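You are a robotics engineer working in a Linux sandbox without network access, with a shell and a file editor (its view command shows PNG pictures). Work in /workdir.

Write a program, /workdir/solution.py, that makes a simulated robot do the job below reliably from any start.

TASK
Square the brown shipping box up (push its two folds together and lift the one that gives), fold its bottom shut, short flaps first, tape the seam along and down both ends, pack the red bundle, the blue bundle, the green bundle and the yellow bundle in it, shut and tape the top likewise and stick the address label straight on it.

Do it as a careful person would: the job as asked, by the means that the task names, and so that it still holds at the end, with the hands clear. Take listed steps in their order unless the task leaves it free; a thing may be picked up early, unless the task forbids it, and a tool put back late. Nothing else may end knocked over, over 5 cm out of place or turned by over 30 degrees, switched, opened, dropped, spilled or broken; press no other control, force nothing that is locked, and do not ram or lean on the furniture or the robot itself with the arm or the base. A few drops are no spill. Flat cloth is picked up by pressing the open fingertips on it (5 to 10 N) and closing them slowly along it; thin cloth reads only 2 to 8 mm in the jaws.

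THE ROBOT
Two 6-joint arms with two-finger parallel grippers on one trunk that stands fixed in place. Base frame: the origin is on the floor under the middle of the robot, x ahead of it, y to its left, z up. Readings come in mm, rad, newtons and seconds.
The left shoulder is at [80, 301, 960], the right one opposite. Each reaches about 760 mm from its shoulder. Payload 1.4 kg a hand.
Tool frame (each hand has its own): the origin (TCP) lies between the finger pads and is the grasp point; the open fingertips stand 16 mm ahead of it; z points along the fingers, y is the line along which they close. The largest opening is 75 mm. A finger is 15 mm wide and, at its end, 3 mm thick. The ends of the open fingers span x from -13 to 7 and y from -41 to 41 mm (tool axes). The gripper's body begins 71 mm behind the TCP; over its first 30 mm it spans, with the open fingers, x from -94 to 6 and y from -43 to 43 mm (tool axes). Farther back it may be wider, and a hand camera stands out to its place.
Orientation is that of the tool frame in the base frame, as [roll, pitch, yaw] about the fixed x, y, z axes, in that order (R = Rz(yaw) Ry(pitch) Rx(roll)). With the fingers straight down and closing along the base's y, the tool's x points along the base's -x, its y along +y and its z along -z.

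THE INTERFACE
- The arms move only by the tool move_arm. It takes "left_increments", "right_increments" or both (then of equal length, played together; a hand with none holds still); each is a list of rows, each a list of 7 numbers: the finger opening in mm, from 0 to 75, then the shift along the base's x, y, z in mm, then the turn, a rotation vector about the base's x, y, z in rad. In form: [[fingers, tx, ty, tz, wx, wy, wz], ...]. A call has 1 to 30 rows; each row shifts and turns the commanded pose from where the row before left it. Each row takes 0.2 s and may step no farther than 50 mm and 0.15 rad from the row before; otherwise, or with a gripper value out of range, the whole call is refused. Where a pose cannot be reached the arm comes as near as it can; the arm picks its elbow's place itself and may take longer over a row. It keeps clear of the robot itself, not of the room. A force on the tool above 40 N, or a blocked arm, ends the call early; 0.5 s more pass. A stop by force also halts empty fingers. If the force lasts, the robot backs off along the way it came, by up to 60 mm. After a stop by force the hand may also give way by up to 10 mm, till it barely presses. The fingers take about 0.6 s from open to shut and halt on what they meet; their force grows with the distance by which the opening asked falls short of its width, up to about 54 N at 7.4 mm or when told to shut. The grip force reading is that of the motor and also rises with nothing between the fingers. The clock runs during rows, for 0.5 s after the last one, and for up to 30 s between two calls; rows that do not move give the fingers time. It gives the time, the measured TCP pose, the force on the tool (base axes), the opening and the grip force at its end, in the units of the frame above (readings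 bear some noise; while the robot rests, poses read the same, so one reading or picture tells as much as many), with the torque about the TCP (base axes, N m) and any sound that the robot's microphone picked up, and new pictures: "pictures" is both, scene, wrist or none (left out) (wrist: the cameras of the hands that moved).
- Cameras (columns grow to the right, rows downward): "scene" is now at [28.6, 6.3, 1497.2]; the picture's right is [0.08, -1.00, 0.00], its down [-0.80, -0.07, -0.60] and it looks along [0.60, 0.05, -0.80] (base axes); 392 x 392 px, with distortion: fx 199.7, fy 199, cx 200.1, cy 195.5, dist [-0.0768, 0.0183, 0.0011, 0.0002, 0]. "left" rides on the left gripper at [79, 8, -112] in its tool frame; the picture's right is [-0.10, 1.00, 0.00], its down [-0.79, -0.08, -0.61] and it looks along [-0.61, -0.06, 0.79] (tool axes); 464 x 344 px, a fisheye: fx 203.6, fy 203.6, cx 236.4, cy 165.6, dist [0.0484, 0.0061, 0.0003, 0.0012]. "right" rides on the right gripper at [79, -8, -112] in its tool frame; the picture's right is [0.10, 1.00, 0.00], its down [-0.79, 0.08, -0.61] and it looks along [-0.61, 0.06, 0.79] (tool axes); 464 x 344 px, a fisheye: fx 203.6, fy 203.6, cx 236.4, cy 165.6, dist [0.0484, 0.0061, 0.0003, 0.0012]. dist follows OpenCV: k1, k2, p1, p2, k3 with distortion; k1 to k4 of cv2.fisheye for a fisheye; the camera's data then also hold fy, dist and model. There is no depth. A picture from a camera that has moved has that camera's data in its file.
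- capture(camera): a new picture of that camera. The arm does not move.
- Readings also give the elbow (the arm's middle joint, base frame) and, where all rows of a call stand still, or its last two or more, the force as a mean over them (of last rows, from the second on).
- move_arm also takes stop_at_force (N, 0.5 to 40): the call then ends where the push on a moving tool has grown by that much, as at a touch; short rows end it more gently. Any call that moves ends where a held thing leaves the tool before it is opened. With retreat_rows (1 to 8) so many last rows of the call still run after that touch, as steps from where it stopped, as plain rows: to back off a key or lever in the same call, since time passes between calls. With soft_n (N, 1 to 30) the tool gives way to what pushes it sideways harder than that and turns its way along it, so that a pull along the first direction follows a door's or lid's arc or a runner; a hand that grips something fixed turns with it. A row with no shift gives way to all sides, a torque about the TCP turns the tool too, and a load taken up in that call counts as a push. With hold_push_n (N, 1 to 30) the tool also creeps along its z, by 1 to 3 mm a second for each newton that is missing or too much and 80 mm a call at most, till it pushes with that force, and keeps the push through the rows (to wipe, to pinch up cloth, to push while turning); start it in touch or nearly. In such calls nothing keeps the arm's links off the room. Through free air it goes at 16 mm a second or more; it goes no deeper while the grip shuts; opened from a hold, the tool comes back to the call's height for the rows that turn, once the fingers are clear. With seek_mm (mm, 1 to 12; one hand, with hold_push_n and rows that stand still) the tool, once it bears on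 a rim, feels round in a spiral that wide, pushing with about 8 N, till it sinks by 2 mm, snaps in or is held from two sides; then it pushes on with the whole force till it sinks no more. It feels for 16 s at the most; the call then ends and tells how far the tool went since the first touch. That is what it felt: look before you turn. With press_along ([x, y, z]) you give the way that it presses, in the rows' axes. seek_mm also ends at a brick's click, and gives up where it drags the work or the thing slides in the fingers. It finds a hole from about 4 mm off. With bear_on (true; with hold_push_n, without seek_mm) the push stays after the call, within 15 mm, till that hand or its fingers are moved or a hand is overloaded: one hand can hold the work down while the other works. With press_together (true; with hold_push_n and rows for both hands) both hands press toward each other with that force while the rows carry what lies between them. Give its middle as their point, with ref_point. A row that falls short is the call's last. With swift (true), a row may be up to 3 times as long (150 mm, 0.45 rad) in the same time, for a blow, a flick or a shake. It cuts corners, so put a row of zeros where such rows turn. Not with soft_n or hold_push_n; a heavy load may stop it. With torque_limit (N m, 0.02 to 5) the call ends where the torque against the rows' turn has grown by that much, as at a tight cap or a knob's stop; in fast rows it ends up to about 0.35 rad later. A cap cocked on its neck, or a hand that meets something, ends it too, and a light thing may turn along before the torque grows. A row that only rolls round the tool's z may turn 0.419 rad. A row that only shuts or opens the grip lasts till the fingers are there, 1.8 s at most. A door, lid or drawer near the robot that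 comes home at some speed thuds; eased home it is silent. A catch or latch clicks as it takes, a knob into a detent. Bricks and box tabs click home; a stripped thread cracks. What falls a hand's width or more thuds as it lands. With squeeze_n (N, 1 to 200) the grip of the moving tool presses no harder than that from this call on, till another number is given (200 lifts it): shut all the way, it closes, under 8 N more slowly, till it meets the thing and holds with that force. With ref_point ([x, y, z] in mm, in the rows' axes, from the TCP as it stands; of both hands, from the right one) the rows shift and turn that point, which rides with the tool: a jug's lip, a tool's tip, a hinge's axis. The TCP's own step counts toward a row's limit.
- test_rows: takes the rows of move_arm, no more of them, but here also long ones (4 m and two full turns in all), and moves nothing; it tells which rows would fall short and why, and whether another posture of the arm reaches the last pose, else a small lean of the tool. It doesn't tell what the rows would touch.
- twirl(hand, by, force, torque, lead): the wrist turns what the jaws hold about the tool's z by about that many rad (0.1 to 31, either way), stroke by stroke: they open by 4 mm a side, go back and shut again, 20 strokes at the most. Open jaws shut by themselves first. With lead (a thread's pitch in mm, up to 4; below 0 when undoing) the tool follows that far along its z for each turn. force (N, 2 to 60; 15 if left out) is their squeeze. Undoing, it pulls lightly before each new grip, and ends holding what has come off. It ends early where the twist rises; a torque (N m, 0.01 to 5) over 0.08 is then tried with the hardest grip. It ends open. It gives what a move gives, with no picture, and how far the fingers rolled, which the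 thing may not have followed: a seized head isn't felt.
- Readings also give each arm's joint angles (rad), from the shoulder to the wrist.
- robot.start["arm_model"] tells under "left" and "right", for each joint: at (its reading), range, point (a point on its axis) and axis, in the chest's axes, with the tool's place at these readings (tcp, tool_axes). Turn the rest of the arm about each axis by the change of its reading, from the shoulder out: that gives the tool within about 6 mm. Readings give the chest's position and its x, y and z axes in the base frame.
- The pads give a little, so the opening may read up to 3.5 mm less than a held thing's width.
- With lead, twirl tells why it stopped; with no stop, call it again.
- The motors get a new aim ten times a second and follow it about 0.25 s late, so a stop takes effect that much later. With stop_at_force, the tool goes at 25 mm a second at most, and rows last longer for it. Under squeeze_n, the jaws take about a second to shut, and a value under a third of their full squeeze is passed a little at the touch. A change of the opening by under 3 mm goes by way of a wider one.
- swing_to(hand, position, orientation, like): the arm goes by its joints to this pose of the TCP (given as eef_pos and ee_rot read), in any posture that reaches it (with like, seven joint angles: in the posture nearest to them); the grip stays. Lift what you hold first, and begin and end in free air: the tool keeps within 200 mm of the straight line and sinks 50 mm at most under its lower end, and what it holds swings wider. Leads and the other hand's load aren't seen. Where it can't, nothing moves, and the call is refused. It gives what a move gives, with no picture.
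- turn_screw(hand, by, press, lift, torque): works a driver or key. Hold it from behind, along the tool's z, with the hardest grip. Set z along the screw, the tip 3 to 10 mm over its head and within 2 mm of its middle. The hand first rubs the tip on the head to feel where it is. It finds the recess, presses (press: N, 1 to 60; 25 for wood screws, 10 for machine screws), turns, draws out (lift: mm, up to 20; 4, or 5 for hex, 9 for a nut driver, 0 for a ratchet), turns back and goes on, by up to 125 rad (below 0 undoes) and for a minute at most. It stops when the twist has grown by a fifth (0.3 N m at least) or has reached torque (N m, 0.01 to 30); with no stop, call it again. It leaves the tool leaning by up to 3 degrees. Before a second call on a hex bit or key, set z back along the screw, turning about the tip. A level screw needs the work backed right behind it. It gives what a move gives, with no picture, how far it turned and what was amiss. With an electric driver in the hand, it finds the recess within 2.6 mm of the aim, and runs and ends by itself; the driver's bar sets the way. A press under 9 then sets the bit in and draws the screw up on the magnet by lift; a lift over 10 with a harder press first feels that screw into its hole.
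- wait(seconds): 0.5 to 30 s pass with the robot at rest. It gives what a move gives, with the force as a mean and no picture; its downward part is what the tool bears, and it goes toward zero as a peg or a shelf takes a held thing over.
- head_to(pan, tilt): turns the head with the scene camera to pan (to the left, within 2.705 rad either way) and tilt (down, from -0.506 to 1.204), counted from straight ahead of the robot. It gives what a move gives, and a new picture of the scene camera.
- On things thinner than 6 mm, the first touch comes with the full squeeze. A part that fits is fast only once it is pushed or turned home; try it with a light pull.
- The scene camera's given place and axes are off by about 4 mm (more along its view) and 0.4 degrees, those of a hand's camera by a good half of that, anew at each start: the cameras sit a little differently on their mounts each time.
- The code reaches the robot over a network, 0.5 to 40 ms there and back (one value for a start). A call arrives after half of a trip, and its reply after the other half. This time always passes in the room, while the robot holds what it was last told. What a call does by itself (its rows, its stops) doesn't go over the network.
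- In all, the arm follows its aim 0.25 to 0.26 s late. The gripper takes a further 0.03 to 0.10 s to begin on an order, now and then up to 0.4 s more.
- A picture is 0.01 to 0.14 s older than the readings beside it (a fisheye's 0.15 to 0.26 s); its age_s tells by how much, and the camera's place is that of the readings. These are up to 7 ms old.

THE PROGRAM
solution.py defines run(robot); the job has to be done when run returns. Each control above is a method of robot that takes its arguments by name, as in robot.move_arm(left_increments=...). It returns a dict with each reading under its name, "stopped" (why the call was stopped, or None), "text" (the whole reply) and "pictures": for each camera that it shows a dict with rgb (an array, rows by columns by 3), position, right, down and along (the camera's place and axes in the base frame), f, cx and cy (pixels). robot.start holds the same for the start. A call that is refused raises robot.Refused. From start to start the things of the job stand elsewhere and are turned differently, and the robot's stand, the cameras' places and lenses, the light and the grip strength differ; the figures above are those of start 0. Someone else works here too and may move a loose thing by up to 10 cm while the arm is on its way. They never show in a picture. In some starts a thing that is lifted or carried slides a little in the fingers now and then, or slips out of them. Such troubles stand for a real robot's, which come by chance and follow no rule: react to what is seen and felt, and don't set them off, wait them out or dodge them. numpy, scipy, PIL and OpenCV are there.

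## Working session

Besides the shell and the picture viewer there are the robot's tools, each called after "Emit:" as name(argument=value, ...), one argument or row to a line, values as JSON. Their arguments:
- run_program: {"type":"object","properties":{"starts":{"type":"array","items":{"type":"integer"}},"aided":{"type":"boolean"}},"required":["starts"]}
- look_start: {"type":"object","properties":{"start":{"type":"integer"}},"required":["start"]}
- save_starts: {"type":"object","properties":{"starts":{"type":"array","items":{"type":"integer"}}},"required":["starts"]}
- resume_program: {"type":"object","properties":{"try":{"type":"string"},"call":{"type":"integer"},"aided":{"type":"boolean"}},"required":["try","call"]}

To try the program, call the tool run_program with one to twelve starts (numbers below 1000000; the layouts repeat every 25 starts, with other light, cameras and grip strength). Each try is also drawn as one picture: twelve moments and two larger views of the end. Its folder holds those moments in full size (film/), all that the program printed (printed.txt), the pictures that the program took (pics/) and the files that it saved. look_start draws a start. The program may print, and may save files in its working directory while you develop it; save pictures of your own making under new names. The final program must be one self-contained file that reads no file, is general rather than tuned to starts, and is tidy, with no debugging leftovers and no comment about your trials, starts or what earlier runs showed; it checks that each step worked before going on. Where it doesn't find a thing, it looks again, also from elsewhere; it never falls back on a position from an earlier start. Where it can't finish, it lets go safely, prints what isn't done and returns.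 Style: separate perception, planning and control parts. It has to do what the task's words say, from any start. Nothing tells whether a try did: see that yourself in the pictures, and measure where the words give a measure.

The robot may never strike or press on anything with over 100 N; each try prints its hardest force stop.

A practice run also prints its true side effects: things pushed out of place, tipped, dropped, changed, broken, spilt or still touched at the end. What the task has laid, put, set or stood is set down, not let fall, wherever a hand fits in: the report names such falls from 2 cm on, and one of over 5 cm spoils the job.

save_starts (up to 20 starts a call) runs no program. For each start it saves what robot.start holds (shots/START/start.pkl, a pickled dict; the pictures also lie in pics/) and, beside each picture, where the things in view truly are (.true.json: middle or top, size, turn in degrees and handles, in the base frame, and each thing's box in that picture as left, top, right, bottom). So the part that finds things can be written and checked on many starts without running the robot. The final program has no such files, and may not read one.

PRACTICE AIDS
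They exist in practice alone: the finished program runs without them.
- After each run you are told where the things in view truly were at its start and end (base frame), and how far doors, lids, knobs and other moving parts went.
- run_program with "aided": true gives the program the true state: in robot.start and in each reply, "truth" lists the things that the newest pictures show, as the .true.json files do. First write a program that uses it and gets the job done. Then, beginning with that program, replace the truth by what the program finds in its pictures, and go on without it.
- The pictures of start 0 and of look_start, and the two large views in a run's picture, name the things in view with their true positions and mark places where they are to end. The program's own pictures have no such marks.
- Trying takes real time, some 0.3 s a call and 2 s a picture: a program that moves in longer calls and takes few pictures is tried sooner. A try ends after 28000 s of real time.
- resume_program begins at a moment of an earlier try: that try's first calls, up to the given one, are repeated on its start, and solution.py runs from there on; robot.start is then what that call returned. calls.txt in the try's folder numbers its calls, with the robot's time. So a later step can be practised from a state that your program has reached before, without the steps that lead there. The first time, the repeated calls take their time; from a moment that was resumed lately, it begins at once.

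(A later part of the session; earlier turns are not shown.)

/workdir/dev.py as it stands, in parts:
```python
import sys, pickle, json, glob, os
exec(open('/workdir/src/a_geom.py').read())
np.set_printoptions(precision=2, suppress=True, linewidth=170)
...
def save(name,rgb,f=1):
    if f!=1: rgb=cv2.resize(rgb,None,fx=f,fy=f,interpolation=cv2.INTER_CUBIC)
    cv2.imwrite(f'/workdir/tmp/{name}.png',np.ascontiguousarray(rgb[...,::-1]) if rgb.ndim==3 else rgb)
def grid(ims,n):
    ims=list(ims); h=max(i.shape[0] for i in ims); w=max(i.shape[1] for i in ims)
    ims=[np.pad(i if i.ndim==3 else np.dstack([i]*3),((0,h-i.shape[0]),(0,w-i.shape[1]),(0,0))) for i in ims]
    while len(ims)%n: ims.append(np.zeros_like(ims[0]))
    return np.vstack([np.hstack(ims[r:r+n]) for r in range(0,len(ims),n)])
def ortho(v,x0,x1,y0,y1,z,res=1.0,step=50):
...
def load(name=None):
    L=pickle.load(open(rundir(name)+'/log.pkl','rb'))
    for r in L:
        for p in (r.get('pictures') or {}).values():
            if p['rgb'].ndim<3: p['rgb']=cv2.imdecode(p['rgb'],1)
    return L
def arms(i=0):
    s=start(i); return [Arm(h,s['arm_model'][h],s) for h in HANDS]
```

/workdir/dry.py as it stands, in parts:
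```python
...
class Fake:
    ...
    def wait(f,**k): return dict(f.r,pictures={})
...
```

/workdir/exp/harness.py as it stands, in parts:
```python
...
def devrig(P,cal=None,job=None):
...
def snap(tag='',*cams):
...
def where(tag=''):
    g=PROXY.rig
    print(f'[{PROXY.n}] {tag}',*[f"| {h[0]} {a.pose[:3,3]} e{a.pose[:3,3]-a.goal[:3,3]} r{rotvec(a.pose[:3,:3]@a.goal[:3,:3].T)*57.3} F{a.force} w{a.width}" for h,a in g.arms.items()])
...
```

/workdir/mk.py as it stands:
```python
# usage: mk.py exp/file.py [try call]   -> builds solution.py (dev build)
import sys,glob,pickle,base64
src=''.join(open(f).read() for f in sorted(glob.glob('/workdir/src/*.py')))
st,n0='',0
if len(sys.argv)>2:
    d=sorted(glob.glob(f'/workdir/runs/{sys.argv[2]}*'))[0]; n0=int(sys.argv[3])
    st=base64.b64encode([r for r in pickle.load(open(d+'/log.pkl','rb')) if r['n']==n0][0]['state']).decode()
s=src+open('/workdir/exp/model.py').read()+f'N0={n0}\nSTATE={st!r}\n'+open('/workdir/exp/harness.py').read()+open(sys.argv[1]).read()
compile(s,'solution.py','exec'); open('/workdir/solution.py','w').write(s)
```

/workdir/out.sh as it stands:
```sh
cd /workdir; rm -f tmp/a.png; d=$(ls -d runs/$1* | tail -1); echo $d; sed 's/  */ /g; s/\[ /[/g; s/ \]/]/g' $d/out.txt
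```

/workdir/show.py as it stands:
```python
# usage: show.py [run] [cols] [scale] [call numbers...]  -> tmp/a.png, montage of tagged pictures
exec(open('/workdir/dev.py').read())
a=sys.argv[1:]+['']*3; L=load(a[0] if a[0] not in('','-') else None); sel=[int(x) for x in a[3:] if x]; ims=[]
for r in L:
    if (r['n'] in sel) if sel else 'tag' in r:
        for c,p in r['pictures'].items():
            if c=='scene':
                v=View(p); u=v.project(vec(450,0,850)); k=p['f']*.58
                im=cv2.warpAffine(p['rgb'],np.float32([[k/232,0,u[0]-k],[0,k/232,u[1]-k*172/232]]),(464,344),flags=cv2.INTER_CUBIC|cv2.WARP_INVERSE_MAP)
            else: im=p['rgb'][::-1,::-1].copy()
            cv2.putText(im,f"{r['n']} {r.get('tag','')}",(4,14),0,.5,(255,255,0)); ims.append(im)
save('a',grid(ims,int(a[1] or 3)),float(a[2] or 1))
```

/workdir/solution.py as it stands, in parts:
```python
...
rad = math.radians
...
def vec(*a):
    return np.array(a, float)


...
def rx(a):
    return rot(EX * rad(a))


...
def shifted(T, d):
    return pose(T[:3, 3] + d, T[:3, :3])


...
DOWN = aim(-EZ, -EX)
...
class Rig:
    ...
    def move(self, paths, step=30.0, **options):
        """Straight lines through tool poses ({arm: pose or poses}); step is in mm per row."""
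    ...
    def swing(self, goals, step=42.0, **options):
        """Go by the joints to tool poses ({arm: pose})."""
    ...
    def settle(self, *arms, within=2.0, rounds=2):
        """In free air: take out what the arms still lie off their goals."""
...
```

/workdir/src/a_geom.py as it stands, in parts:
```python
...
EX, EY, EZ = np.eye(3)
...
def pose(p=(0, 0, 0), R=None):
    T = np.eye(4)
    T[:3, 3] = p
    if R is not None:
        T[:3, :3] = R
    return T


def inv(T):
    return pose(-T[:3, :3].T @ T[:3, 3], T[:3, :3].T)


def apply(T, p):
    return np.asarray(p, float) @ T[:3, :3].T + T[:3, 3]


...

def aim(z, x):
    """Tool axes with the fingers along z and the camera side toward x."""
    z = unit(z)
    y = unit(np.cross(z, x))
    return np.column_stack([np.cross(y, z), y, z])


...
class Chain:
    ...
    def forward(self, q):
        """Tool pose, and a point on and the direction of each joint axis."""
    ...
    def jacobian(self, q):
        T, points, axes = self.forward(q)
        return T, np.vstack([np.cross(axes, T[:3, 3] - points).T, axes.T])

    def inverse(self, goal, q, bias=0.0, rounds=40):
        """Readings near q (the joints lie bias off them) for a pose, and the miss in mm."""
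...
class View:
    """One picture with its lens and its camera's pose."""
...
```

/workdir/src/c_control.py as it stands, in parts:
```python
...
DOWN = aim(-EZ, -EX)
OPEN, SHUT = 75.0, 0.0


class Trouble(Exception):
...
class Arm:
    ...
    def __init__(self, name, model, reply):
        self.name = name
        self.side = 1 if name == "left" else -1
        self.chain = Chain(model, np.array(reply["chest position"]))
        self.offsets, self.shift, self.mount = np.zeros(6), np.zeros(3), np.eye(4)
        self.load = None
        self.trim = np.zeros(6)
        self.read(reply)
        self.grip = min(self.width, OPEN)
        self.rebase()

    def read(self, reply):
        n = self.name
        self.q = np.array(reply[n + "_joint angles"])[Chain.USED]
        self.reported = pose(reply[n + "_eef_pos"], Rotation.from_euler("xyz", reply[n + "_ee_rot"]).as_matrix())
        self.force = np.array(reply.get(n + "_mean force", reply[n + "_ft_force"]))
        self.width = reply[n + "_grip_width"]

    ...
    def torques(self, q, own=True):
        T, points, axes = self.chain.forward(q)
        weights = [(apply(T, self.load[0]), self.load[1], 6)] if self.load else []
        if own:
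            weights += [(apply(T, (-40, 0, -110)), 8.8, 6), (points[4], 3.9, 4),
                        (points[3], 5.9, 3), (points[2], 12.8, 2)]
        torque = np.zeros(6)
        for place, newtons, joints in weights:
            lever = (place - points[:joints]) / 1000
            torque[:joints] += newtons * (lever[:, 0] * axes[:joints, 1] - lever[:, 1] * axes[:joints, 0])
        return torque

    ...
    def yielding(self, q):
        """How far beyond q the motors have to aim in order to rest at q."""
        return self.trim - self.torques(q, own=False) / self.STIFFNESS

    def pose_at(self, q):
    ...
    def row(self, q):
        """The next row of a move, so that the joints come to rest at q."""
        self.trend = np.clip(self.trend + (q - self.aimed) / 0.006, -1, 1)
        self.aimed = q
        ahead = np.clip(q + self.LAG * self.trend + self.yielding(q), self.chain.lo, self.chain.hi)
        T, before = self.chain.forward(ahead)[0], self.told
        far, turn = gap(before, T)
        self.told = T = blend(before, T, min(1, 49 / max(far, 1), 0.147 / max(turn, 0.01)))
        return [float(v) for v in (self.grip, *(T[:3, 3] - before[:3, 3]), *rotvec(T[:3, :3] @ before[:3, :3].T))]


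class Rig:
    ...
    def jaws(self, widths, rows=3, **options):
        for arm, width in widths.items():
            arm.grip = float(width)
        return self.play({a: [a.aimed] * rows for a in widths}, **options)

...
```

```bash
cd /workdir; sh out.sh; tail -3 $(ls -d runs/* | tail -1)/calls.txt; python3 - <<'E'
exec(open('/workdir/dev.py').read())
ims=[]
for r in load():
    if 'tag' in r:
        st=pickle.loads(r['state']); A=arms()
        for a in A: a.__dict__.update(st[a.name])
        v=View(r['pictures']['right']); v.pose=A[1].pose@inv(A[1].reported)@v.pose; v.pose=inv(A[0].pose)@v.pose; c=v.pose[:3,3]; print(c, list(r)[:6])
        v.pose=(pose((0,0,0),np.array([[0,0,-1],[1,0,0],[0,-1,0]])) if abs(c[1])>abs(c[0]) else pose((0,0,0),np.array([[0,0,-1],[0,1,0],[1,0,0]])))@v.pose
        im=ortho(v,-40,260,-130,130,0 if abs(c[1])>abs(c[0]) else -30,.55,20); ims.append((255*(im/255.)**.6).astype(np.uint8))
save('a',grid(ims,3))
E
```

```text
runs/005_start0
[2] | l [398.8 168. 897.6] e[-1.2 -2. -2.4] r[-0.2 -0.1 -0.7] F[-4.4 1.2 -2.] w75.0 | r [326.8 -58.5 998.4] e[-3.2 1.5 -1.6] r[-0.4 0.2 0.4] F[2.2 2.1 -1.6] w75.2
[4] | l [404. 168.4 901.3] e[3.9 -1.6 1.3] r[-0.1 -1. 0.3] F[-3.1 1.1 -0.2] w75.0 | r [328.2 -60.7 1004.1] e[-1.8 -0.6 4.1] r[0.3 -1.2 0.4] F[-1. 1.6 0.5] w75.2
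[5] t=7.3 h0: kbf=0 ktf=0 kw=178 fbf=0 lbf=0 ltf=0 lw=2
[6] | l [397.6 175.9 896.6] e[-2.4 5.9 -3.4] r[1. 1.2 1.2] F[4.9 -1. -0.1] w75.0 | r [328.8 -61.1 1004.3] e[-1.2 -1.1 4.3] r[0.3 -1.3 0.3] F[-0.7 -0.5 1.6] w75.2
[8] | l [400.1 171.2 899.4] e[0.1 1.2 -0.6] r[0.3 0.1 -0.2] F[3.6 -1. -0.6] w75.0 | r [329.4 -60.6 1001.4] e[-0.6 -0.6 1.4] r[0.1 -0.7 0.] F[-0.3 -0.3 -0.1] w75.2
[9] t=12.3 h1: kbf=0 ktf=0 kw=178 fbf=0 lbf=0 ltf=0 lw=2
[11] t=13.8 shut: kbf=0 ktf=0 kw=178 fbf=0 lbf=0 ltf=0 lw=2
[13] | l [422.8 170.1 905.1] e[2.8 0.1 5.1] r[0.1 -1.1 -0.7] F[-1.8 0.7 -0.1] w75.0 | r [330.2 -60.5 1001.5] e[0.2 -0.5 1.5] r[0.2 -0.6 -0.2] F[0.7 -0.4 -1.5] w75.2
[15] | l [422.9 169.9 902.2] e[2.9 -0.1 2.2] r[0. -0.5 0.4] F[-1.6 0.2 0.3] w75.0 | r [330.2 -60.5 1001.5] e[0.2 -0.5 1.5] r[0.2 -0.6 -0.2] F[0.6 -0.8 -0.1] w75.2
[16] t=22.3 h2: kbf=0 ktf=0 kw=178 fbf=0 lbf=0 ltf=0 lw=2
[17] | l [536.1 149.2 987.] e[-3.9 -0.8 -13.] r[0.5 2. -0.7] F[3.7 0.2 -0.9] w75.0 | r [330.1 -60.5 1001.4] e[0.1 -0.5 1.4] r[0.1 -0.6 -0.2] F[-0.1 -0.6 -0.4] w75.2
[19] | l [537.4 150.6 996.7] e[-2.6 0.6 -3.3] r[0.1 0.3 -0.2] F[1.2 -1.1 -1.8] w75.0 | r [330.1 -60.5 1001.4] e[0.1 -0.5 1.4] r[0.1 -0.6 -0.2] F[0. -0.4 -1.2] w75.2
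[20] t=28.5 h3: kbf=0 ktf=0 kw=178 fbf=0 lbf=0 ltf=0 lw=2
END call 20 real 22 cpu 0
18 27.8 s move_arm
19 28.5 s move_arm
20 28.5 s capture
[ 115.97 -320.88   -9.85] ['stopped', 'text', 'taken', 'truth', 'pictures', 'call']
[-324.73 -110.04   -9.43] ['stopped', 'text', 'taken', 'truth', 'pictures', 'call']
[-324.2  -109.56   -8.13] ['stopped', 'text', 'taken', 'truth', 'pictures', 'call']
[348.4   17.53  -6.8 ] ['stopped', 'text', 'taken', 'truth', 'pictures', 'call']
[  89.6  -304.   -247.11] ['stopped', 'text', 'taken', 'truth', 'pictures', 'call']
```

View /workdir/tmp/a.png

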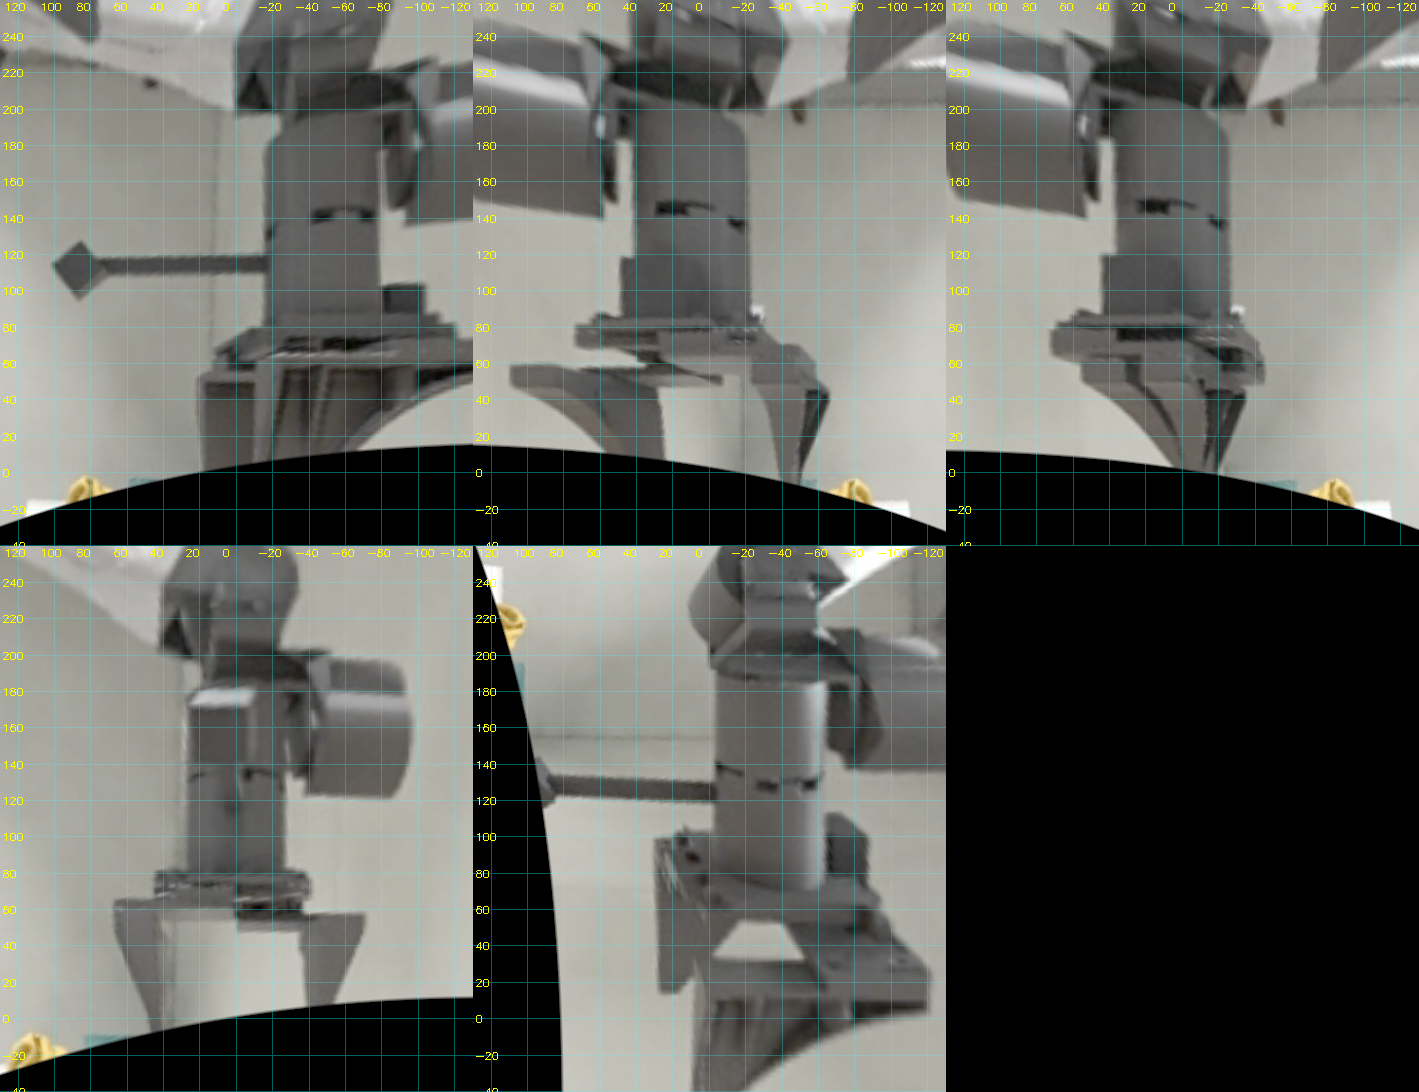

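```bash
cd /workdir
cat > exp/e4.py <<'E'
def at(point,R,tool): return pose(vec(*point)-R@vec(*tool),R)
def main(P):
    g=devrig(P,6); L,R=g.left,g.right
    X=450
    RL=rx(-40)@DOWN
    def right(al,inward=4):
        t=np.interp(al,[2,20,70,125],[14,14,45,45]); d=np.interp(al,[2,30,90],[9,12,18]); r=170
        return at((X,-60-r*math.cos(rad(al))+inward,744+r*math.sin(rad(al))),rx(t)@DOWN,(0,-37.5,16-d))
    L.grip=0
    g.swing({L:at((X,195,800),RL,(0,0,16)),R:shifted(right(2,-10),(0,0,60))})
    g.move({L:at((X,192,748),RL,(0,0,16)),R:shifted(right(2,-10),(0,0,8))},15,rest=1); g.settle(L,R)
    g.move({L:at((X,190,739),RL,(0,0,16)),R:right(2,-10)},10); where(); snap('down','scene','left','right')
    g.move({L:at((X,182,739),RL,(0,0,16)),R:right(2,8)},5); where()
    a0=2
    for a1 in (20,50,90,120):
        g.move({R:[right(a,8) for a in np.linspace(a0,a1,8)[1:]]},15); a0=a1; where(); snap(str(a1),'scene','right')
    g.move({R:[shifted(right(a,0),(0,-(120-a)*.5,0)) for a in np.linspace(120,60,8)[1:]]},20); snap('back','scene','right')
    g.move({R:shifted(R.goal,(0,-60,60)),L:shifted(L.goal,(0,60,150))}); snap('free','scene','right')
    for t in (3,10,30):
        P.wait(seconds=t); snap('wait','right')
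E
python3 mk.py exp/e4.py; python3 dry.py 6
```

```text
dry ok END call 32 real 0 cpu 1
```

Emit:
run_program(
  starts=[6],
  aided=true,
)

```text
start 6: the program ran to its end; ended at 67 s after 33 calls; force stops 0; side effects: none; picture: runs/006_start6/film.png
truly, at the start (base frame, mm): red bundle middle [571.0, 227.0, 757.0], turned -179.0 degrees; brown shipping box inside top [415.0, 60.0, 828.0], turned -90.0 degrees; blue bundle middle [379.0, 372.0, 757.0], turned 169.0 degrees; green bundle middle [566.0, 431.0, 757.0], turned 16.0 degrees; yellow bundle middle [589.0, 305.0, 757.0], turned 177.0 degrees; address label middle [435.0, -470.0, 815.0], turned -90.0 degrees; brown shipping box back bottom flap middle [366.0, -110.0, 752.0], turned to 0.0 degrees (shut 90.0, open 0.0); brown shipping box front bottom flap middle [366.0, 60.0, 742.0], turned to 0.0 degrees (shut 90.0, open 0.0); brown shipping box left bottom flap middle [370.0, 95.0, 749.0], turned to 0.0 degrees (shut 90.0, open 0.0); brown shipping box back wall middle [460.0, -110.0, 752.0], turned to 178.0 degrees (shut 90.0, open 0.0); brown shipping box left wall middle [460.0, 95.0, 749.0], turned to 2.0 degrees (shut 90.0, open 0.0); brown shipping box back top flap middle [554.0, -110.0, 752.0], turned to 0.0 degrees (shut 90.0, open 0.0); brown shipping box front top flap middle [554.0, 60.0, 742.0], turned to 0.0 degrees (shut 90.0, open 0.0); brown shipping box left top flap middle [550.0, 95.0, 749.0], turned to 0.0 degrees (shut 90.0, open 0.0); blue tape gun middle [473.0, -326.0, 769.0], turned 2.0 degrees
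truly, at the end (base frame, mm): brown shipping box middle [460.0, 64.0, 742.0], turned -90.0 degrees; red bundle middle [579.0, 238.0, 757.0], turned 180.0 degrees; brown shipping box inside top [415.0, 64.0, 828.0], turned -90.0 degrees; blue bundle middle [379.0, 372.0, 757.0], turned 169.0 degrees; green bundle middle [566.0, 431.0, 757.0], turned 16.0 degrees; yellow bundle middle [589.0, 305.0, 757.0], turned 177.0 degrees; address label middle [435.0, -470.0, 815.0], turned -90.0 degrees; brown shipping box left wall middle [460.0, 99.0, 750.0], turned to 3.2 degrees (shut 90.0, open 0.0); brown shipping box right wall middle [460.0, -141.0, 747.0], turned to 3.2 degrees (shut 90.0, open 0.0); blue tape gun middle [473.0, -330.0, 769.0], turned 0.0 degrees; brown shipping box left bottom flap middle [370.0, 99.0, 750.0], turned to 0.0 degrees (shut 90.0, open 0.0); brown shipping box back wall middle [460.0, -106.0, 755.0], turned to 176.8 degrees (shut 90.0, open 0.0); brown shipping box left top flap middle [550.0, 100.0, 750.0], turned to 0.0 degrees (shut 90.0, open 0.0); brown shipping box right bottom flap middle [371.0, -141.0, 746.0], turned to -0.1 degrees (shut 90.0, open 0.0); brown shipping box back bottom flap middle [367.0, -106.0, 755.0], turned to 0.0 degrees (shut 90.0, open 0.0); brown shipping box back top flap middle [554.0, -105.0, 755.0], turned to 0.0 degrees (shut 90.0, open 0.0)
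truly, parts that move: brown shipping box back bottom flap turns from 90 (shut) to 0 (open) degrees: 0 at the start, 0 to 0 on the way, 0 at the end; brown shipping box front bottom flap turns from 90 (shut) to 0 (open) degrees: 0 at the start, 0 to 0 on the way, -0 at the end; brown shipping box left bottom flap turns from 90 (shut) to 0 (open) degrees: 0 at the start, 0 to 0 on the way, 0 at the end; brown shipping box back wall turns from 90 (shut) to 0 (open) degrees: 178 at the start, 139.2 to 178 on the way, 176.8 at the end; brown shipping box left wall turns from 90 (shut) to 0 (open) degrees: 2 at the start, 2 to 40.8 on the way, 3.2 at the end; brown shipping box back top flap turns from 90 (shut) to 0 (open) degrees: 0 at the start, 0 to 0 on the way, 0 at the end; brown shipping box front top flap turns from 90 (shut) to 0 (open) degrees: 0 at the start, 0 to 0 on the way, 0 at the end; brown shipping box left top flap turns from 90 (shut) to 0 (open) degrees: 0 at the start, 0 to 0 on the way, 0 at the end
```

```bash
cd /workdir; sh out.sh; python3 show.py - 4 .8
```

```text
runs/006_start6
[5] | l [450.7 201.1 755.8] e[0.8 0.8 4.6] r[-0.2 -0.2 0.4] F[-0.7 0.7 2.8] w0.0 | r [449.5 -203. 776.] e[-0.4 2.2 10.2] r[0.7 0. 0.1] F[-3.2 1. 10.1] w74.7
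[8] t=6.3 down: kbf=0 ktf=0 kw=178 box[460.0, 60.0, 742.0] yaw-90.0 tilt0 fbf=0 ftf=0 lbf=0 ltf=0 lw=2 rbf=-0
[9] | l [451.9 192.2 755.8] e[1.9 -0.1 4.6] r[-0.5 -0.4 0.3] F[-0.8 2.5 3.4] w0.0 | r [452.4 -191. 766.9] e[2.4 -3.8 1.1] r[-0.8 -0.5 -0.5] F[-5.3 -3.1 5.6] w74.6
[10] | l [451.9 192.2 755.8] e[1.9 -0.1 4.6] r[-0.5 -0.4 0.3] F[-1.8 2.7 4.5] w0.0 | r [449.1 -188.4 796.4] e[-0.8 -11.8 -19.8] r[-2.6 1. 0.1] F[0. -2.9 -2.6] w74.6
[12] t=9.7 20: kbf=0 ktf=0 kw=178 box[458.0, 61.0, 750.0] yaw-90.0 tilt4 fbf=0 lbf=0 ltf=0 lw=2 rbf=-0
[13] | l [452.6 195.3 755.2] e[2.6 3. 3.9] r[-0.3 -0.8 0.1] F[-3.2 5.4 7.2] w0.0 | r [454.2 -176.3 866.4] e[4.2 -45.5 -29.7] r[-12.2 0.1 -1.3] F[-0.5 -9.4 -0.9] w74.6
[15] t=11.8 50: kbf=0 ktf=0 kw=178 box[460.0, 68.0, 769.0] yaw-90.0 tilt13 fbf=-0 lbf=0 ltf=0 lw=2 rbf=-0 rw=2
[16] | l [456.7 207.2 753.2] e[6.7 14.9 2.] r[1.3 -1.5 0.9] F[-0.9 8.8 7.9] w0.0 | r [472.2 -75.2 935.] e[22.3 -51.1 -4.1] r[-6.7 -1.9 -4.8] F[-1.2 -20.1 9.8] w74.6
[18] t=15.2 90: kbf=0 ktf=0 kw=178 box[467.0, 94.0, 802.0] yaw-88.0 tilt31 fbf=-0 lbf=0 ltf=0 lw=2 rbf=-0 rw=2
[19] | l [457.3 215.8 752.8] e[7.3 23.5 1.6] r[2.5 -0.5 2.8] F[0.1 11.9 8.3] w0.0 | r [483.4 -40.1 923.1] e[33.4 -101. 6.9] r[-13. -3.9 -6.] F[-6.7 -34.1 17.5] w74.7
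[21] t=17.3 120: kbf=0 ktf=0 kw=139 box[472.0, 92.0, 776.0] yaw-87.0 tilt16 fbf=-0 lbf=0 ltf=0 lw=41 rbf=-0 rw=41
[24] t=20.7 back: kbf=0 ktf=0 kw=158 box[459.0, 62.0, 769.0] yaw-91.0 tilt13 fbf=-0 lbf=0 ltf=0 lw=22 rbf=-0 rw=22
[27] t=22.6 free: kbf=0 ktf=0 kw=177 box[460.0, 64.0, 742.0] yaw-90.0 tilt0 lbf=0 ltf=0 lw=3 rbf=-0 rw=3
[29] t=22.6 wait: kbf=0 ktf=0 kw=177 box[460.0, 64.0, 742.0] yaw-90.0 tilt0 lbf=0 ltf=0 lw=3 rbf=-0 rw=3
[31] t=22.6 wait: kbf=0 ktf=0 kw=177 box[460.0, 64.0, 742.0] yaw-90.0 tilt0 lbf=0 ltf=0 lw=3 rbf=-0 rw=3
[33] t=22.6 wait: kbf=0 ktf=0 kw=177 box[460.0, 64.0, 742.0] yaw-90.0 tilt0 lbf=0 ltf=0 lw=3 rbf=-0 rw=3
END call 33 real 67 cpu 1
```

View /workdir/tmp/a.png

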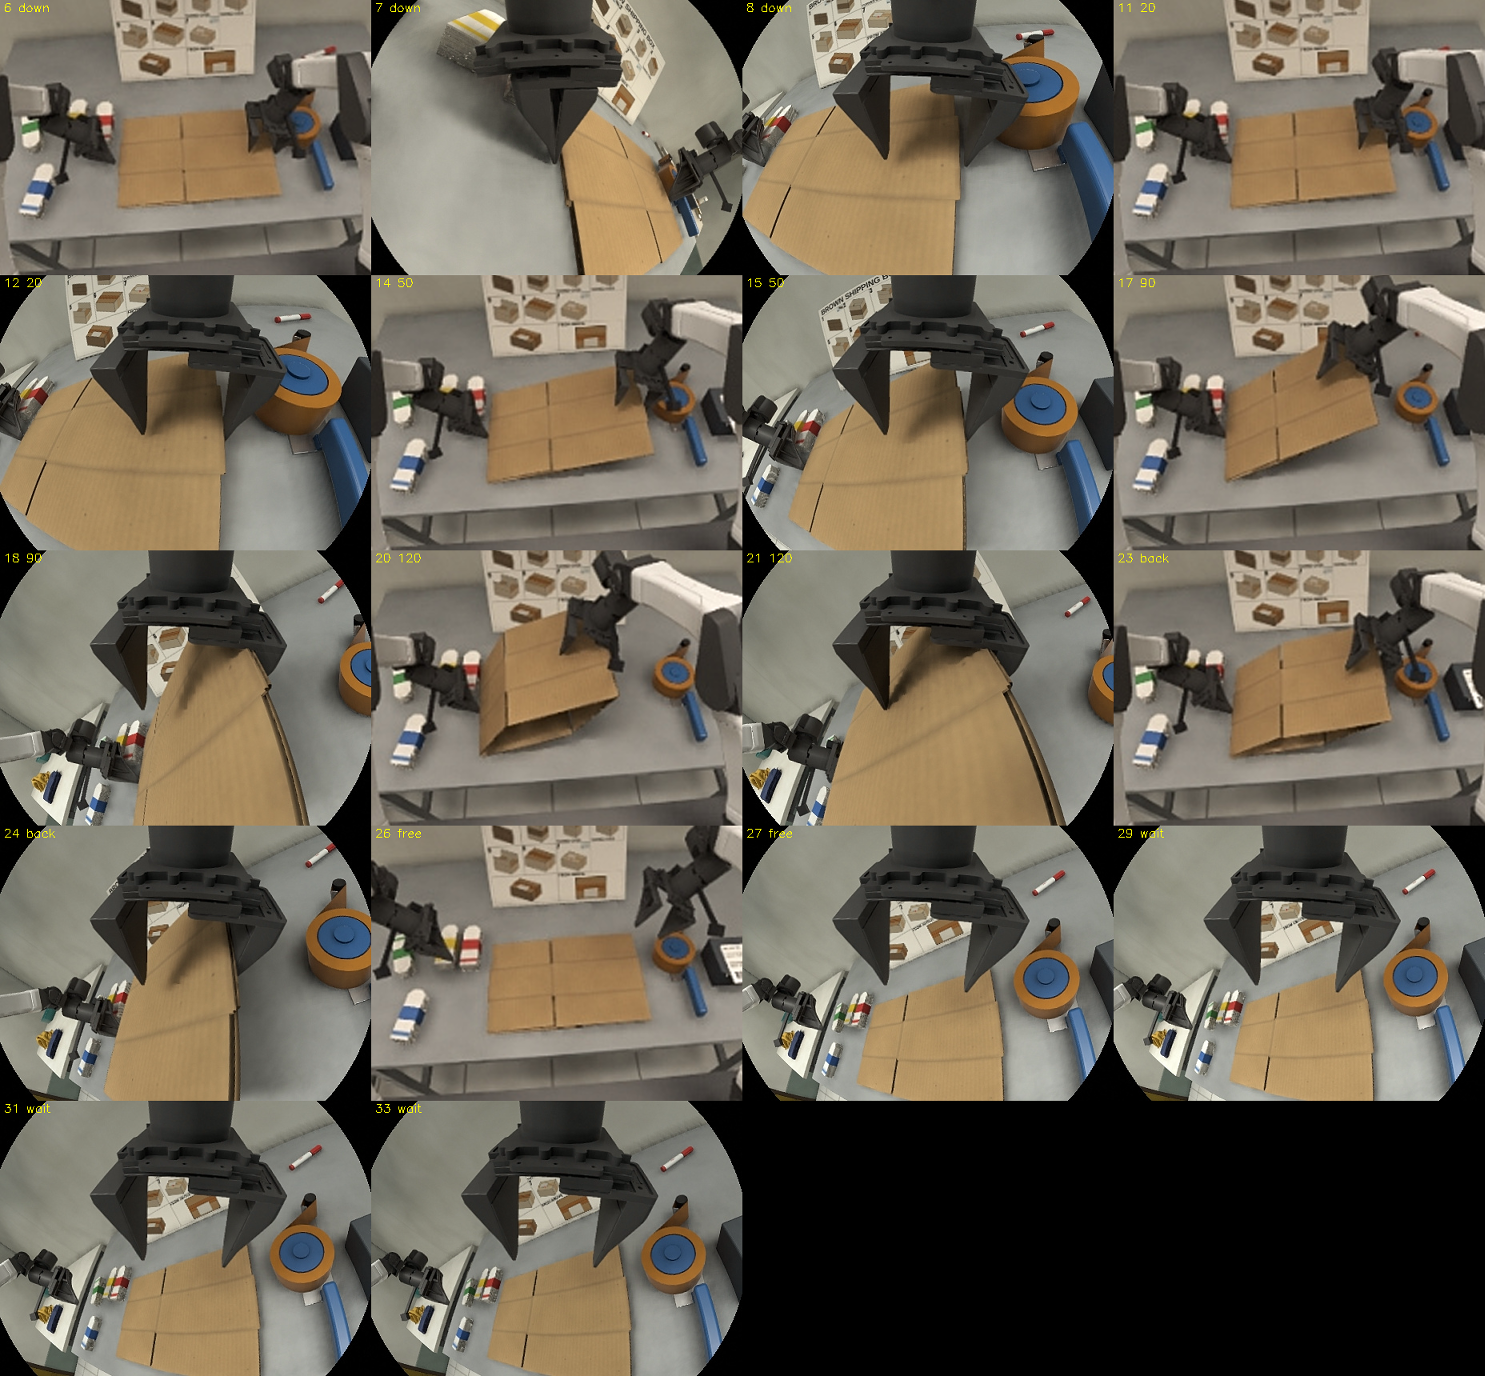

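```bash
cd /workdir; python3 - <<'E'
exec(open('/workdir/dev.py').read())
A=arms(6)
for r in load('006'):
    if r['n'] in (5,9,10,13,16,19,22):
        st=pickle.loads(r['state'])
        for a in A:
            a.__dict__.update(st[a.name]); h=a.name
            qc,_=a.chain.inverse(a.told,a.aimed); T,J=a.chain.jacobian(a.q)
            print(r['n'],h[0],((qc-a.q)*1000).round(),J.T@np.r_[a.force/1000,r[h+'_wrist_torque']],a.force,r[h+'_wrist_torque'])
E
```

```text
5 l [ 13.  35.   5. -15. -13.   7.] [-0.21 -0.99 -0.29  0.14 -0.08 -0.  ] [-0.7  0.7  2.8] [0.14, -0.09, 0.01]
5 r [ -3.  56.  23. -66.  17.  -6.] [ 0.64 -3.53 -1.05  0.71 -0.14  0.1 ] [-3.2  1.  10.1] [-0.52, -0.37, -0.06]
9 l [ 12.  23.  11. -15.  -8.  10.] [-0.89 -1.14 -0.3   0.22  0.04 -0.02] [-0.8  2.5  3.4] [0.11, -0.04, 0.0]
9 r [ 39. -82. -72. 132.  -4.  36.] [-0.61 -0.97  1.14  1.54  0.26 -0.1 ] [-5.3 -3.1  5.6] [-0.18, 0.02, 0.02]
10 l [ 12.  23.  11. -15.  -8.  10.] [-0.88 -1.5  -0.27  0.31 -0.   -0.08] [-1.8  2.7  4.5] [0.17, -0.19, 0.02]
10 r [ 21. -40. -16.   5. -31.  28.] [-1.08  0.97  0.57 -0.07  0.51 -0.21] [ 0.  -2.9 -2.6] [0.07, -0.1, 0.04]
13 l [ 18.  23.  11. -15. -11.  22.] [-1.71 -2.36 -0.35  0.53  0.19 -0.26] [-3.2  5.4  7.2] [0.33, -0.33, -0.07]
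13 r [  41.  -27.  -17.  -30. -205.   47.] [-3.58  0.53  0.77  0.41  1.86 -0.47] [-0.5 -9.4 -0.9] [-0.4, -0.06, 0.04]
16 l [ 39.  25.  15. -14. -39.  31.] [-3.43 -3.19 -1.43 -0.01  0.58 -0.31] [-0.9  8.8  7.9] [0.29, -0.36, 0.02]
16 r [  99.   45.   13. -117.  -78.   69.] [-7.62 -3.89 -0.98  1.23  1.22 -0.61] [ -1.2 -20.1   9.8] [-0.24, 0.14, 0.33]
19 l [ 56.  27.  16. -22. -60.  11.] [-4.83 -3.14 -1.51  0.21  0.64 -0.05] [ 0.1 11.9  8.3] [-0.06, 0.09, 0.09]
19 r [ 163.  110.    2. -254. -163.  174.] [-11.3   -6.97  -0.27   3.67   1.75  -1.8 ] [ -6.7 -34.1  17.5] [-0.47, 0.36, 1.29]
22 l [  6.  20.  18. -10. -20.  10.] [-0.28 -1.03 -0.83 -0.21 -0.07  0.02] [1.4 0.4 2. ] [0.09, 0.01, -0.03]
22 r [ -6.  13.  -6.  20.  23. -18.] [ 0.48  0.11  0.44  0.31 -0.22  0.03] [-1.7  0.6 -0.1] [0.11, -0.01, -0.02]
```

```bash
cd /workdir; python3 - <<'E'
s=open('src/c_control.py').read()
s=s.replace("""        self.load = None
""","""        self.load = None                    # (middle in the tool frame, weight)
        self.push = np.zeros(3)             # force to exert, in base axes,
        self.push_point = TIP               # at this point of the tool
        self.pushing = np.zeros(3)
""")
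s=s.replace("""        return self.trim - self.torques(q, own=False) / self.STIFFNESS
""","""        T, points, axes = self.chain.forward(q)
        pushing = np.cross(axes, apply(T, self.push_point) - points) @ self.pushing / 1000
        return self.trim + (pushing - self.torques(q, own=False)) / self.STIFFNESS
""")
s=s.replace("""        self.aimed = q
        ahead""","""        self.aimed = q
        change = self.push - self.pushing
        self.pushing = self.pushing + change * min(1, 3.0 / max(np.linalg.norm(change), 0.1))
        ahead""")
s=s.replace("OPEN, SHUT = 75.0, 0.0\n","OPEN, SHUT = 75.0, 0.0\nTIP = vec(0, 0, 16)\n")
open('src/c_control.py','w').write(s)
s=open('src/a_geom.py').read()
s=s.replace("def aim(z, x):",'''def placed(point, R, local):
    """The pose with axes R that puts its own point `local` at `point`."""
    return pose(np.asarray(point, float) - R @ np.asarray(local, float), R)


def aim(z, x):''')
open('src/a_geom.py','w').write(s)
E
cat > exp/e5.py <<'E'
def main(P):
    g=devrig(P,6); L,R=g.left,g.right
    X=428
    RL=rx(-40)@DOWN; RR=aim(-EZ,EY)
    def right(al,inward=0):
        t=np.interp(al,[2,40,90,125],[0,0,25,45]); d=np.interp(al,[2,30,90],[8,12,30]); r=170
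        return placed((X,-60-r*math.cos(rad(al))+inward,744+r*math.sin(rad(al))),rx(t)@RR,(6,0,16-d))
    L.grip=0; R.grip=0
    g.swing({L:placed((X,195,800),RL,TIP),R:shifted(right(2,-10),(0,0,70))})
    g.move({L:placed((X,192,748),RL,TIP),R:shifted(right(2,-10),(0,0,8))},15,rest=1); g.settle(L,R)
    g.move({L:placed((X,190,739),RL,TIP),R:right(2,-10)},10); where()
    g.move({L:placed((X,182,739),RL,TIP),R:right(2)},5); where(); snap('down','right')
    for F in (7,12,18,24,30):
        L.push=vec(0,-F,0); R.push=vec(0,F,0); g.jaws({L:0,R:0}); where(F)
        g.move({R:right(14)},6); where(); snap(str(F),'left','right')
        if P.truth['back wall']['now']<172 or P.truth['left wall']['now']>8: break
        g.move({R:right(2)},10)
    a0=14; L.push=vec(0,-2,0); R.push=vec(0,2,0)
    for a1 in (40,65,90,120):
        g.move({L:L.goal,R:[right(a) for a in np.linspace(a0,a1,8)[1:]]},15,rest=2); a0=a1; where(); snap(str(a1),'scene','left')
    P.wait(seconds=5)
    for a1 in (80,50,20):
        g.move({R:[right(a) for a in np.linspace(a0,a1,8)[1:]]},20,rest=2); a0=a1; where(); snap(str(a1),'left'); R.push=vec(0,0,0)
E
python3 mk.py exp/e5.py; python3 dry.py 6; python3 -c "
exec(open('/workdir/dev.py').read())
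print([r['text'][:200] for r in load('006') if r['call']=='wait'][0])"
```

```text
Traceback (most recent call last):
  File "/workdir/solution.py", line 458, in run
    try: main(P)
         ~~~~^^^
  File "/workdir/solution.py", line 484, in main
    g.move({L:L.goal,R:[right(a) for a in np.linspace(a0,a1,8)[1:]]},15,rest=2); a0=a1; where(); snap(str(a1),'scene','left')
    ~~~~~~^^^^^^^^^^^^^^^^^^^^^^^^^^^^^^^^^^^^^^^^^^^^^^^^^^^^^^^^^^^^^^^^^^^^^
  File "/workdir/solution.py", line 359, in move
    raise Trouble(f"the {arm.name} arm can't reach {leg[1][:3, 3].round()}")
<run_path>.Trouble: the right arm can't reach [428.  18. 883.]
END call 39 real 0 cpu 1

time: 26.2
left_eef_pos: [447.9, 251.3, 897.7]
left_ee_rot: [-2.436, 0.03, -3.127]
left_ft_force: [-0.9, 0.1, -0.7]
left_mean force: [-0.4, -0.51, -1.59]
left_wrist_torque: [-0.03, -0.03, 0.0]
left_gr
```

Emit:
run_program(
  starts=[6],
  aided=true,
)

```text
start 6: the program ran to its end; ended at 28 s after 30 calls; force stops 0; side effects: ct right is still touched; ct back is still touched; ct left is still touched; picture: runs/007_start6/film.png
truly, at the start (base frame, mm): red bundle middle [571.0, 227.0, 757.0], turned -179.0 degrees; brown shipping box inside top [415.0, 60.0, 828.0], turned -90.0 degrees; blue bundle middle [379.0, 372.0, 757.0], turned 169.0 degrees; green bundle middle [566.0, 431.0, 757.0], turned 16.0 degrees; yellow bundle middle [589.0, 305.0, 757.0], turned 177.0 degrees; address label middle [435.0, -470.0, 815.0], turned -90.0 degrees; brown shipping box back bottom flap middle [366.0, -110.0, 752.0], turned to 0.0 degrees (shut 90.0, open 0.0); brown shipping box front bottom flap middle [366.0, 60.0, 742.0], turned to 0.0 degrees (shut 90.0, open 0.0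); brown shipping box left bottom flap middle [370.0, 95.0, 749.0], turned to 0.0 degrees (shut 90.0, open 0.0); brown shipping box back wall middle [460.0, -110.0, 752.0], turned to 178.0 degrees (shut 90.0, open 0.0); brown shipping box left wall middle [460.0, 95.0, 749.0], turned to 2.0 degrees (shut 90.0, open 0.0); brown shipping box back top flap middle [554.0, -110.0, 752.0], turned to 0.0 degrees (shut 90.0, open 0.0); brown shipping box front top flap middle [554.0, 60.0, 742.0], turned to 0.0 degrees (shut 90.0, open 0.0); brown shipping box left top flap middle [550.0, 95.0, 749.0], turned to 0.0 degrees (shut 90.0, open 0.0); blue tape gun middle [473.0, -326.0, 769.0], turned 2.0 degrees
truly, at the end (base frame, mm): brown shipping box middle [463.0, 73.0, 799.0], turned -88.0 degrees; red bundle middle [571.0, 227.0, 757.0], turned -179.0 degrees; brown shipping box inside top [418.0, 114.0, 876.0], turned -88.0 degrees; blue bundle middle [379.0, 372.0, 757.0], turned 169.0 degrees; green bundle middle [566.0, 431.0, 757.0], turned 16.0 degrees; yellow bundle middle [589.0, 305.0, 757.0], turned 177.0 degrees; address label middle [435.0, -470.0, 815.0], turned -90.0 degrees; brown shipping box right wall middle [468.0, -61.0, 938.0], turned to 42.0 degrees (shut 90.0, open 0.0); brown shipping box right bottom flap middle [378.0, -63.0, 939.0], turned to 0.0 degrees (shut 90.0, open 0.0); brown shipping box left wall middle [461.0, 153.0, 824.0], turned to 42.0 degrees (shut 90.0, open 0.0); brown shipping box left bottom flap middle [371.0, 151.0, 825.0], turned to 0.0 degrees (shut 90.0, open 0.0); brown shipping box back wall middle [466.0, 19.0, 963.0], turned to 138.0 degrees (shut 90.0, open 0.0); brown shipping box back bottom flap middle [372.0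, 16.0, 964.0], turned to 0.0 degrees (shut 90.0, open 0.0); brown shipping box front bottom flap middle [369.0, 71.0, 800.0], turned to 0.1 degrees (shut 90.0, open 0.0); brown shipping box left top flap middle [551.0, 156.0, 824.0], turned to 0.0 degrees (shut 90.0, open 0.0); brown shipping box back top flap middle [560.0, 22.0, 962.0], turned to 0.0 degrees (shut 90.0, open 0.0)
truly, parts that move: brown shipping box back bottom flap turns from 90 (shut) to 0 (open) degrees: 0 at the start, 0 to 0 on the way, 0 at the end; brown shipping box front bottom flap turns from 90 (shut) to 0 (open) degrees: 0 at the start, 0 to 0.1 on the way, 0.1 at the end; brown shipping box left bottom flap turns from 90 (shut) to 0 (open) degrees: 0 at the start, 0 to 0 on the way, 0 at the end; brown shipping box back wall turns from 90 (shut) to 0 (open) degrees: 178 at the start, 112.2 to 178 on the way, 138 at the end; brown shipping box left wall turns from 90 (shut) to 0 (open) degrees: 2 at the start, 2 to 67.8 on the way, 42 at the end; brown shipping box back top flap turns from 90 (shut) to 0 (open) degrees: 0 at the start, 0 to 0 on the way, 0 at the end; brown shipping box front top flap turns from 90 (shut) to 0 (open) degrees: 0 at the start, 0 to 0 on the way, 0 at the end; brown shipping box left top flap turns from 90 (shut) to 0 (open) degrees: 0 at the start, 0 to 0 on the way, 0 at the end
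```

```bash
cd /workdir; sh out.sh; python3 show.py - 4 .8
```

```text
runs/007_start6
[5] | l [427.7 201.4 753.7] e[-0.2 1.1 2.5] r[0.1 -0.1 0.3] F[-0.2 3.6 4.4] w0.0 | r [424. -246.9 758.8] e[-3.9 -1. 0.8] r[-0.4 0.8 -0.1] F[-2.1 0. 2.1] w0.0
[6] | l [429.2 197.4 753.6] e[1.2 5.2 2.3] r[0.1 -0. 0.8] F[0.2 1.4 0.5] w0.0 | r [424.3 -245.2 759.] e[-3.7 -9.3 1.1] r[-1.3 0.9 0.] F[-2.5 -5.3 8.6] w0.0
[7] t=8.5 down: kbf=0 ktf=0 kw=178 fbf=0 lbf=0 ltf=0 lw=2
[8] 7 | l [426.6 184.3 756.1] e[-1.4 -8. 4.8] r[-1.5 0. -0.3] F[0.3 6.5 2.8] w0.0 | r [425.3 -236.1 759.7] e[-2.7 -0.2 1.8] r[-0.4 0.5 0.6] F[-1.6 -7.2 3.3] w0.0
[9] | l [427.5 185.4 755.6] e[-0.5 -6.9 4.4] r[-1.4 -0.2 -0.2] F[0.2 7.3 1.5] w0.0 | r [428.6 -233.4 787.4] e[0.7 -2.4 -4.] r[-0.4 0.6 0.1] F[-0.2 -8.6 -2.6] w0.0
[11] t=11.5 7: kbf=0 ktf=0 kw=178 box[461.0, 57.0, 749.0] yaw-89.0 tilt4 fbf=0 lbf=0 ltf=0 lw=2
[13] 12 | l [426.1 184.2 755.9] e[-1.9 -8.1 4.6] r[-1.5 0.2 -0.1] F[-0.9 11.6 3.4] w0.0 | r [428.8 -233.7 759.9] e[0.9 2.2 2.] r[-0.3 0.2 0.7] F[0.2 -10.5 3.7] w0.0
[14] | l [426.1 184.2 755.9] e[-1.9 -8.1 4.6] r[-1.5 0.2 -0.1] F[-1.3 11.2 1.1] w0.0 | r [430.9 -231.6 789.9] e[3. -0.7 -1.5] r[-0.2 0.1 0.4] F[-0.9 -11.8 -1.3] w0.0
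[16] t=15.9 12: kbf=0 ktf=0 kw=178 box[461.0, 57.0, 750.0] yaw-89.0 tilt4 fbf=0 lbf=0 ltf=0 lw=2
[18] 18 | l [426. 182.2 756.3] e[-2. -10.1 5.1] r[-1.8 0.2 -0.2] F[-0.1 16.5 1.2] w0.0 | r [428.5 -231.5 760.3] e[0.6 4.4 2.3] r[0. 0.1 1.] F[0. -15.4 3.8] w0.0
[19] | l [426. 181.9 756.6] e[-2. -10.4 5.3] r[-1.9 0.3 -0.2] F[-0.3 17.1 1.6] w0.0 | r [429.6 -228.2 791.1] e[1.7 2.8 -0.3] r[0.1 -0.1 0.5] F[-0.1 -18. -0.2] w0.0
[21] t=20.4 18: kbf=0 ktf=0 kw=168 box[461.0, 57.0, 742.0] yaw-89.0 tilt0 fbf=0 lbf=0 ltf=0 lw=12
[22] | l [427.8 188.9 755.2] e[-0.2 -3.4 3.9] r[-1.1 -0. 0.2] F[-0.9 3.8 1.5] w0.0 | r [429.6 -204. 854.2] e[1.7 -7.8 -0.1] r[-1.7 -0.1 -0.2] F[-0.6 -5.9 -1.2] w0.0
[24] t=22.9 40: kbf=0 ktf=0 kw=145 box[461.0, 58.0, 742.0] yaw-89.0 tilt0 fbf=0 lbf=0 ltf=0 lw=35 rbf=0
[25] | l [427.4 191.2 753.8] e[-0.6 -1. 2.5] r[-0.7 0.1 0.4] F[-1.1 2.1 -0.3] w0.0 | r [428.2 -131.8 901.3] e[0.2 4.5 10.9] r[1. -0.6 0.6] F[-1.6 -3.4 0.2] w0.0
[27] t=25.3 65: kbf=0 ktf=0 kw=112 box[462.0, 60.0, 742.0] yaw-89.0 tilt0 fbf=0 lbf=0 ltf=0 lw=68 rbf=0
[28] | l [427.4 191.2 753.8] e[-0.6 -1. 2.5] r[-0.7 0.1 0.4] F[-0.9 3. 1.1] w0.0 | r [427.8 -55.6 905.9] e[-0.1 3.9 7.2] r[0.6 -0.4 0.8] F[-0.2 -3.3 2.7] w0.0
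[30] t=27.8 90: kbf=0 ktf=0 kw=138 box[463.0, 73.0, 799.0] yaw-88.0 tilt29 fbf=0 lbf=0 ltf=0 lw=42 rbf=0 rw=42
Traceback (most recent call last):
 File "solution.py", line 458, in run
 try: main(P)
 ~~~~^^^
 File "solution.py", line 484, in main
 g.move({L:L.goal,R:[right(a) for a in np.linspace(a0,a1,8)[1:]]},15,rest=2); a0=a1; where(); snap(str(a1),'scene','left')
 ~~~~~~^^^^^^^^^^^^^^^^^^^^^^^^^^^^^^^^^^^^^^^^^^^^^^^^^^^^^^^^^^^^^^^^^^^^^
 File "solution.py", line 359, in move
 raise Trouble(f"the {arm.name} arm can't reach {leg[1][:3, 3].round()}")
<run_path>.Trouble: the right arm can't reach [428. 18. 883.]
END call 30 real 44 cpu 1
```

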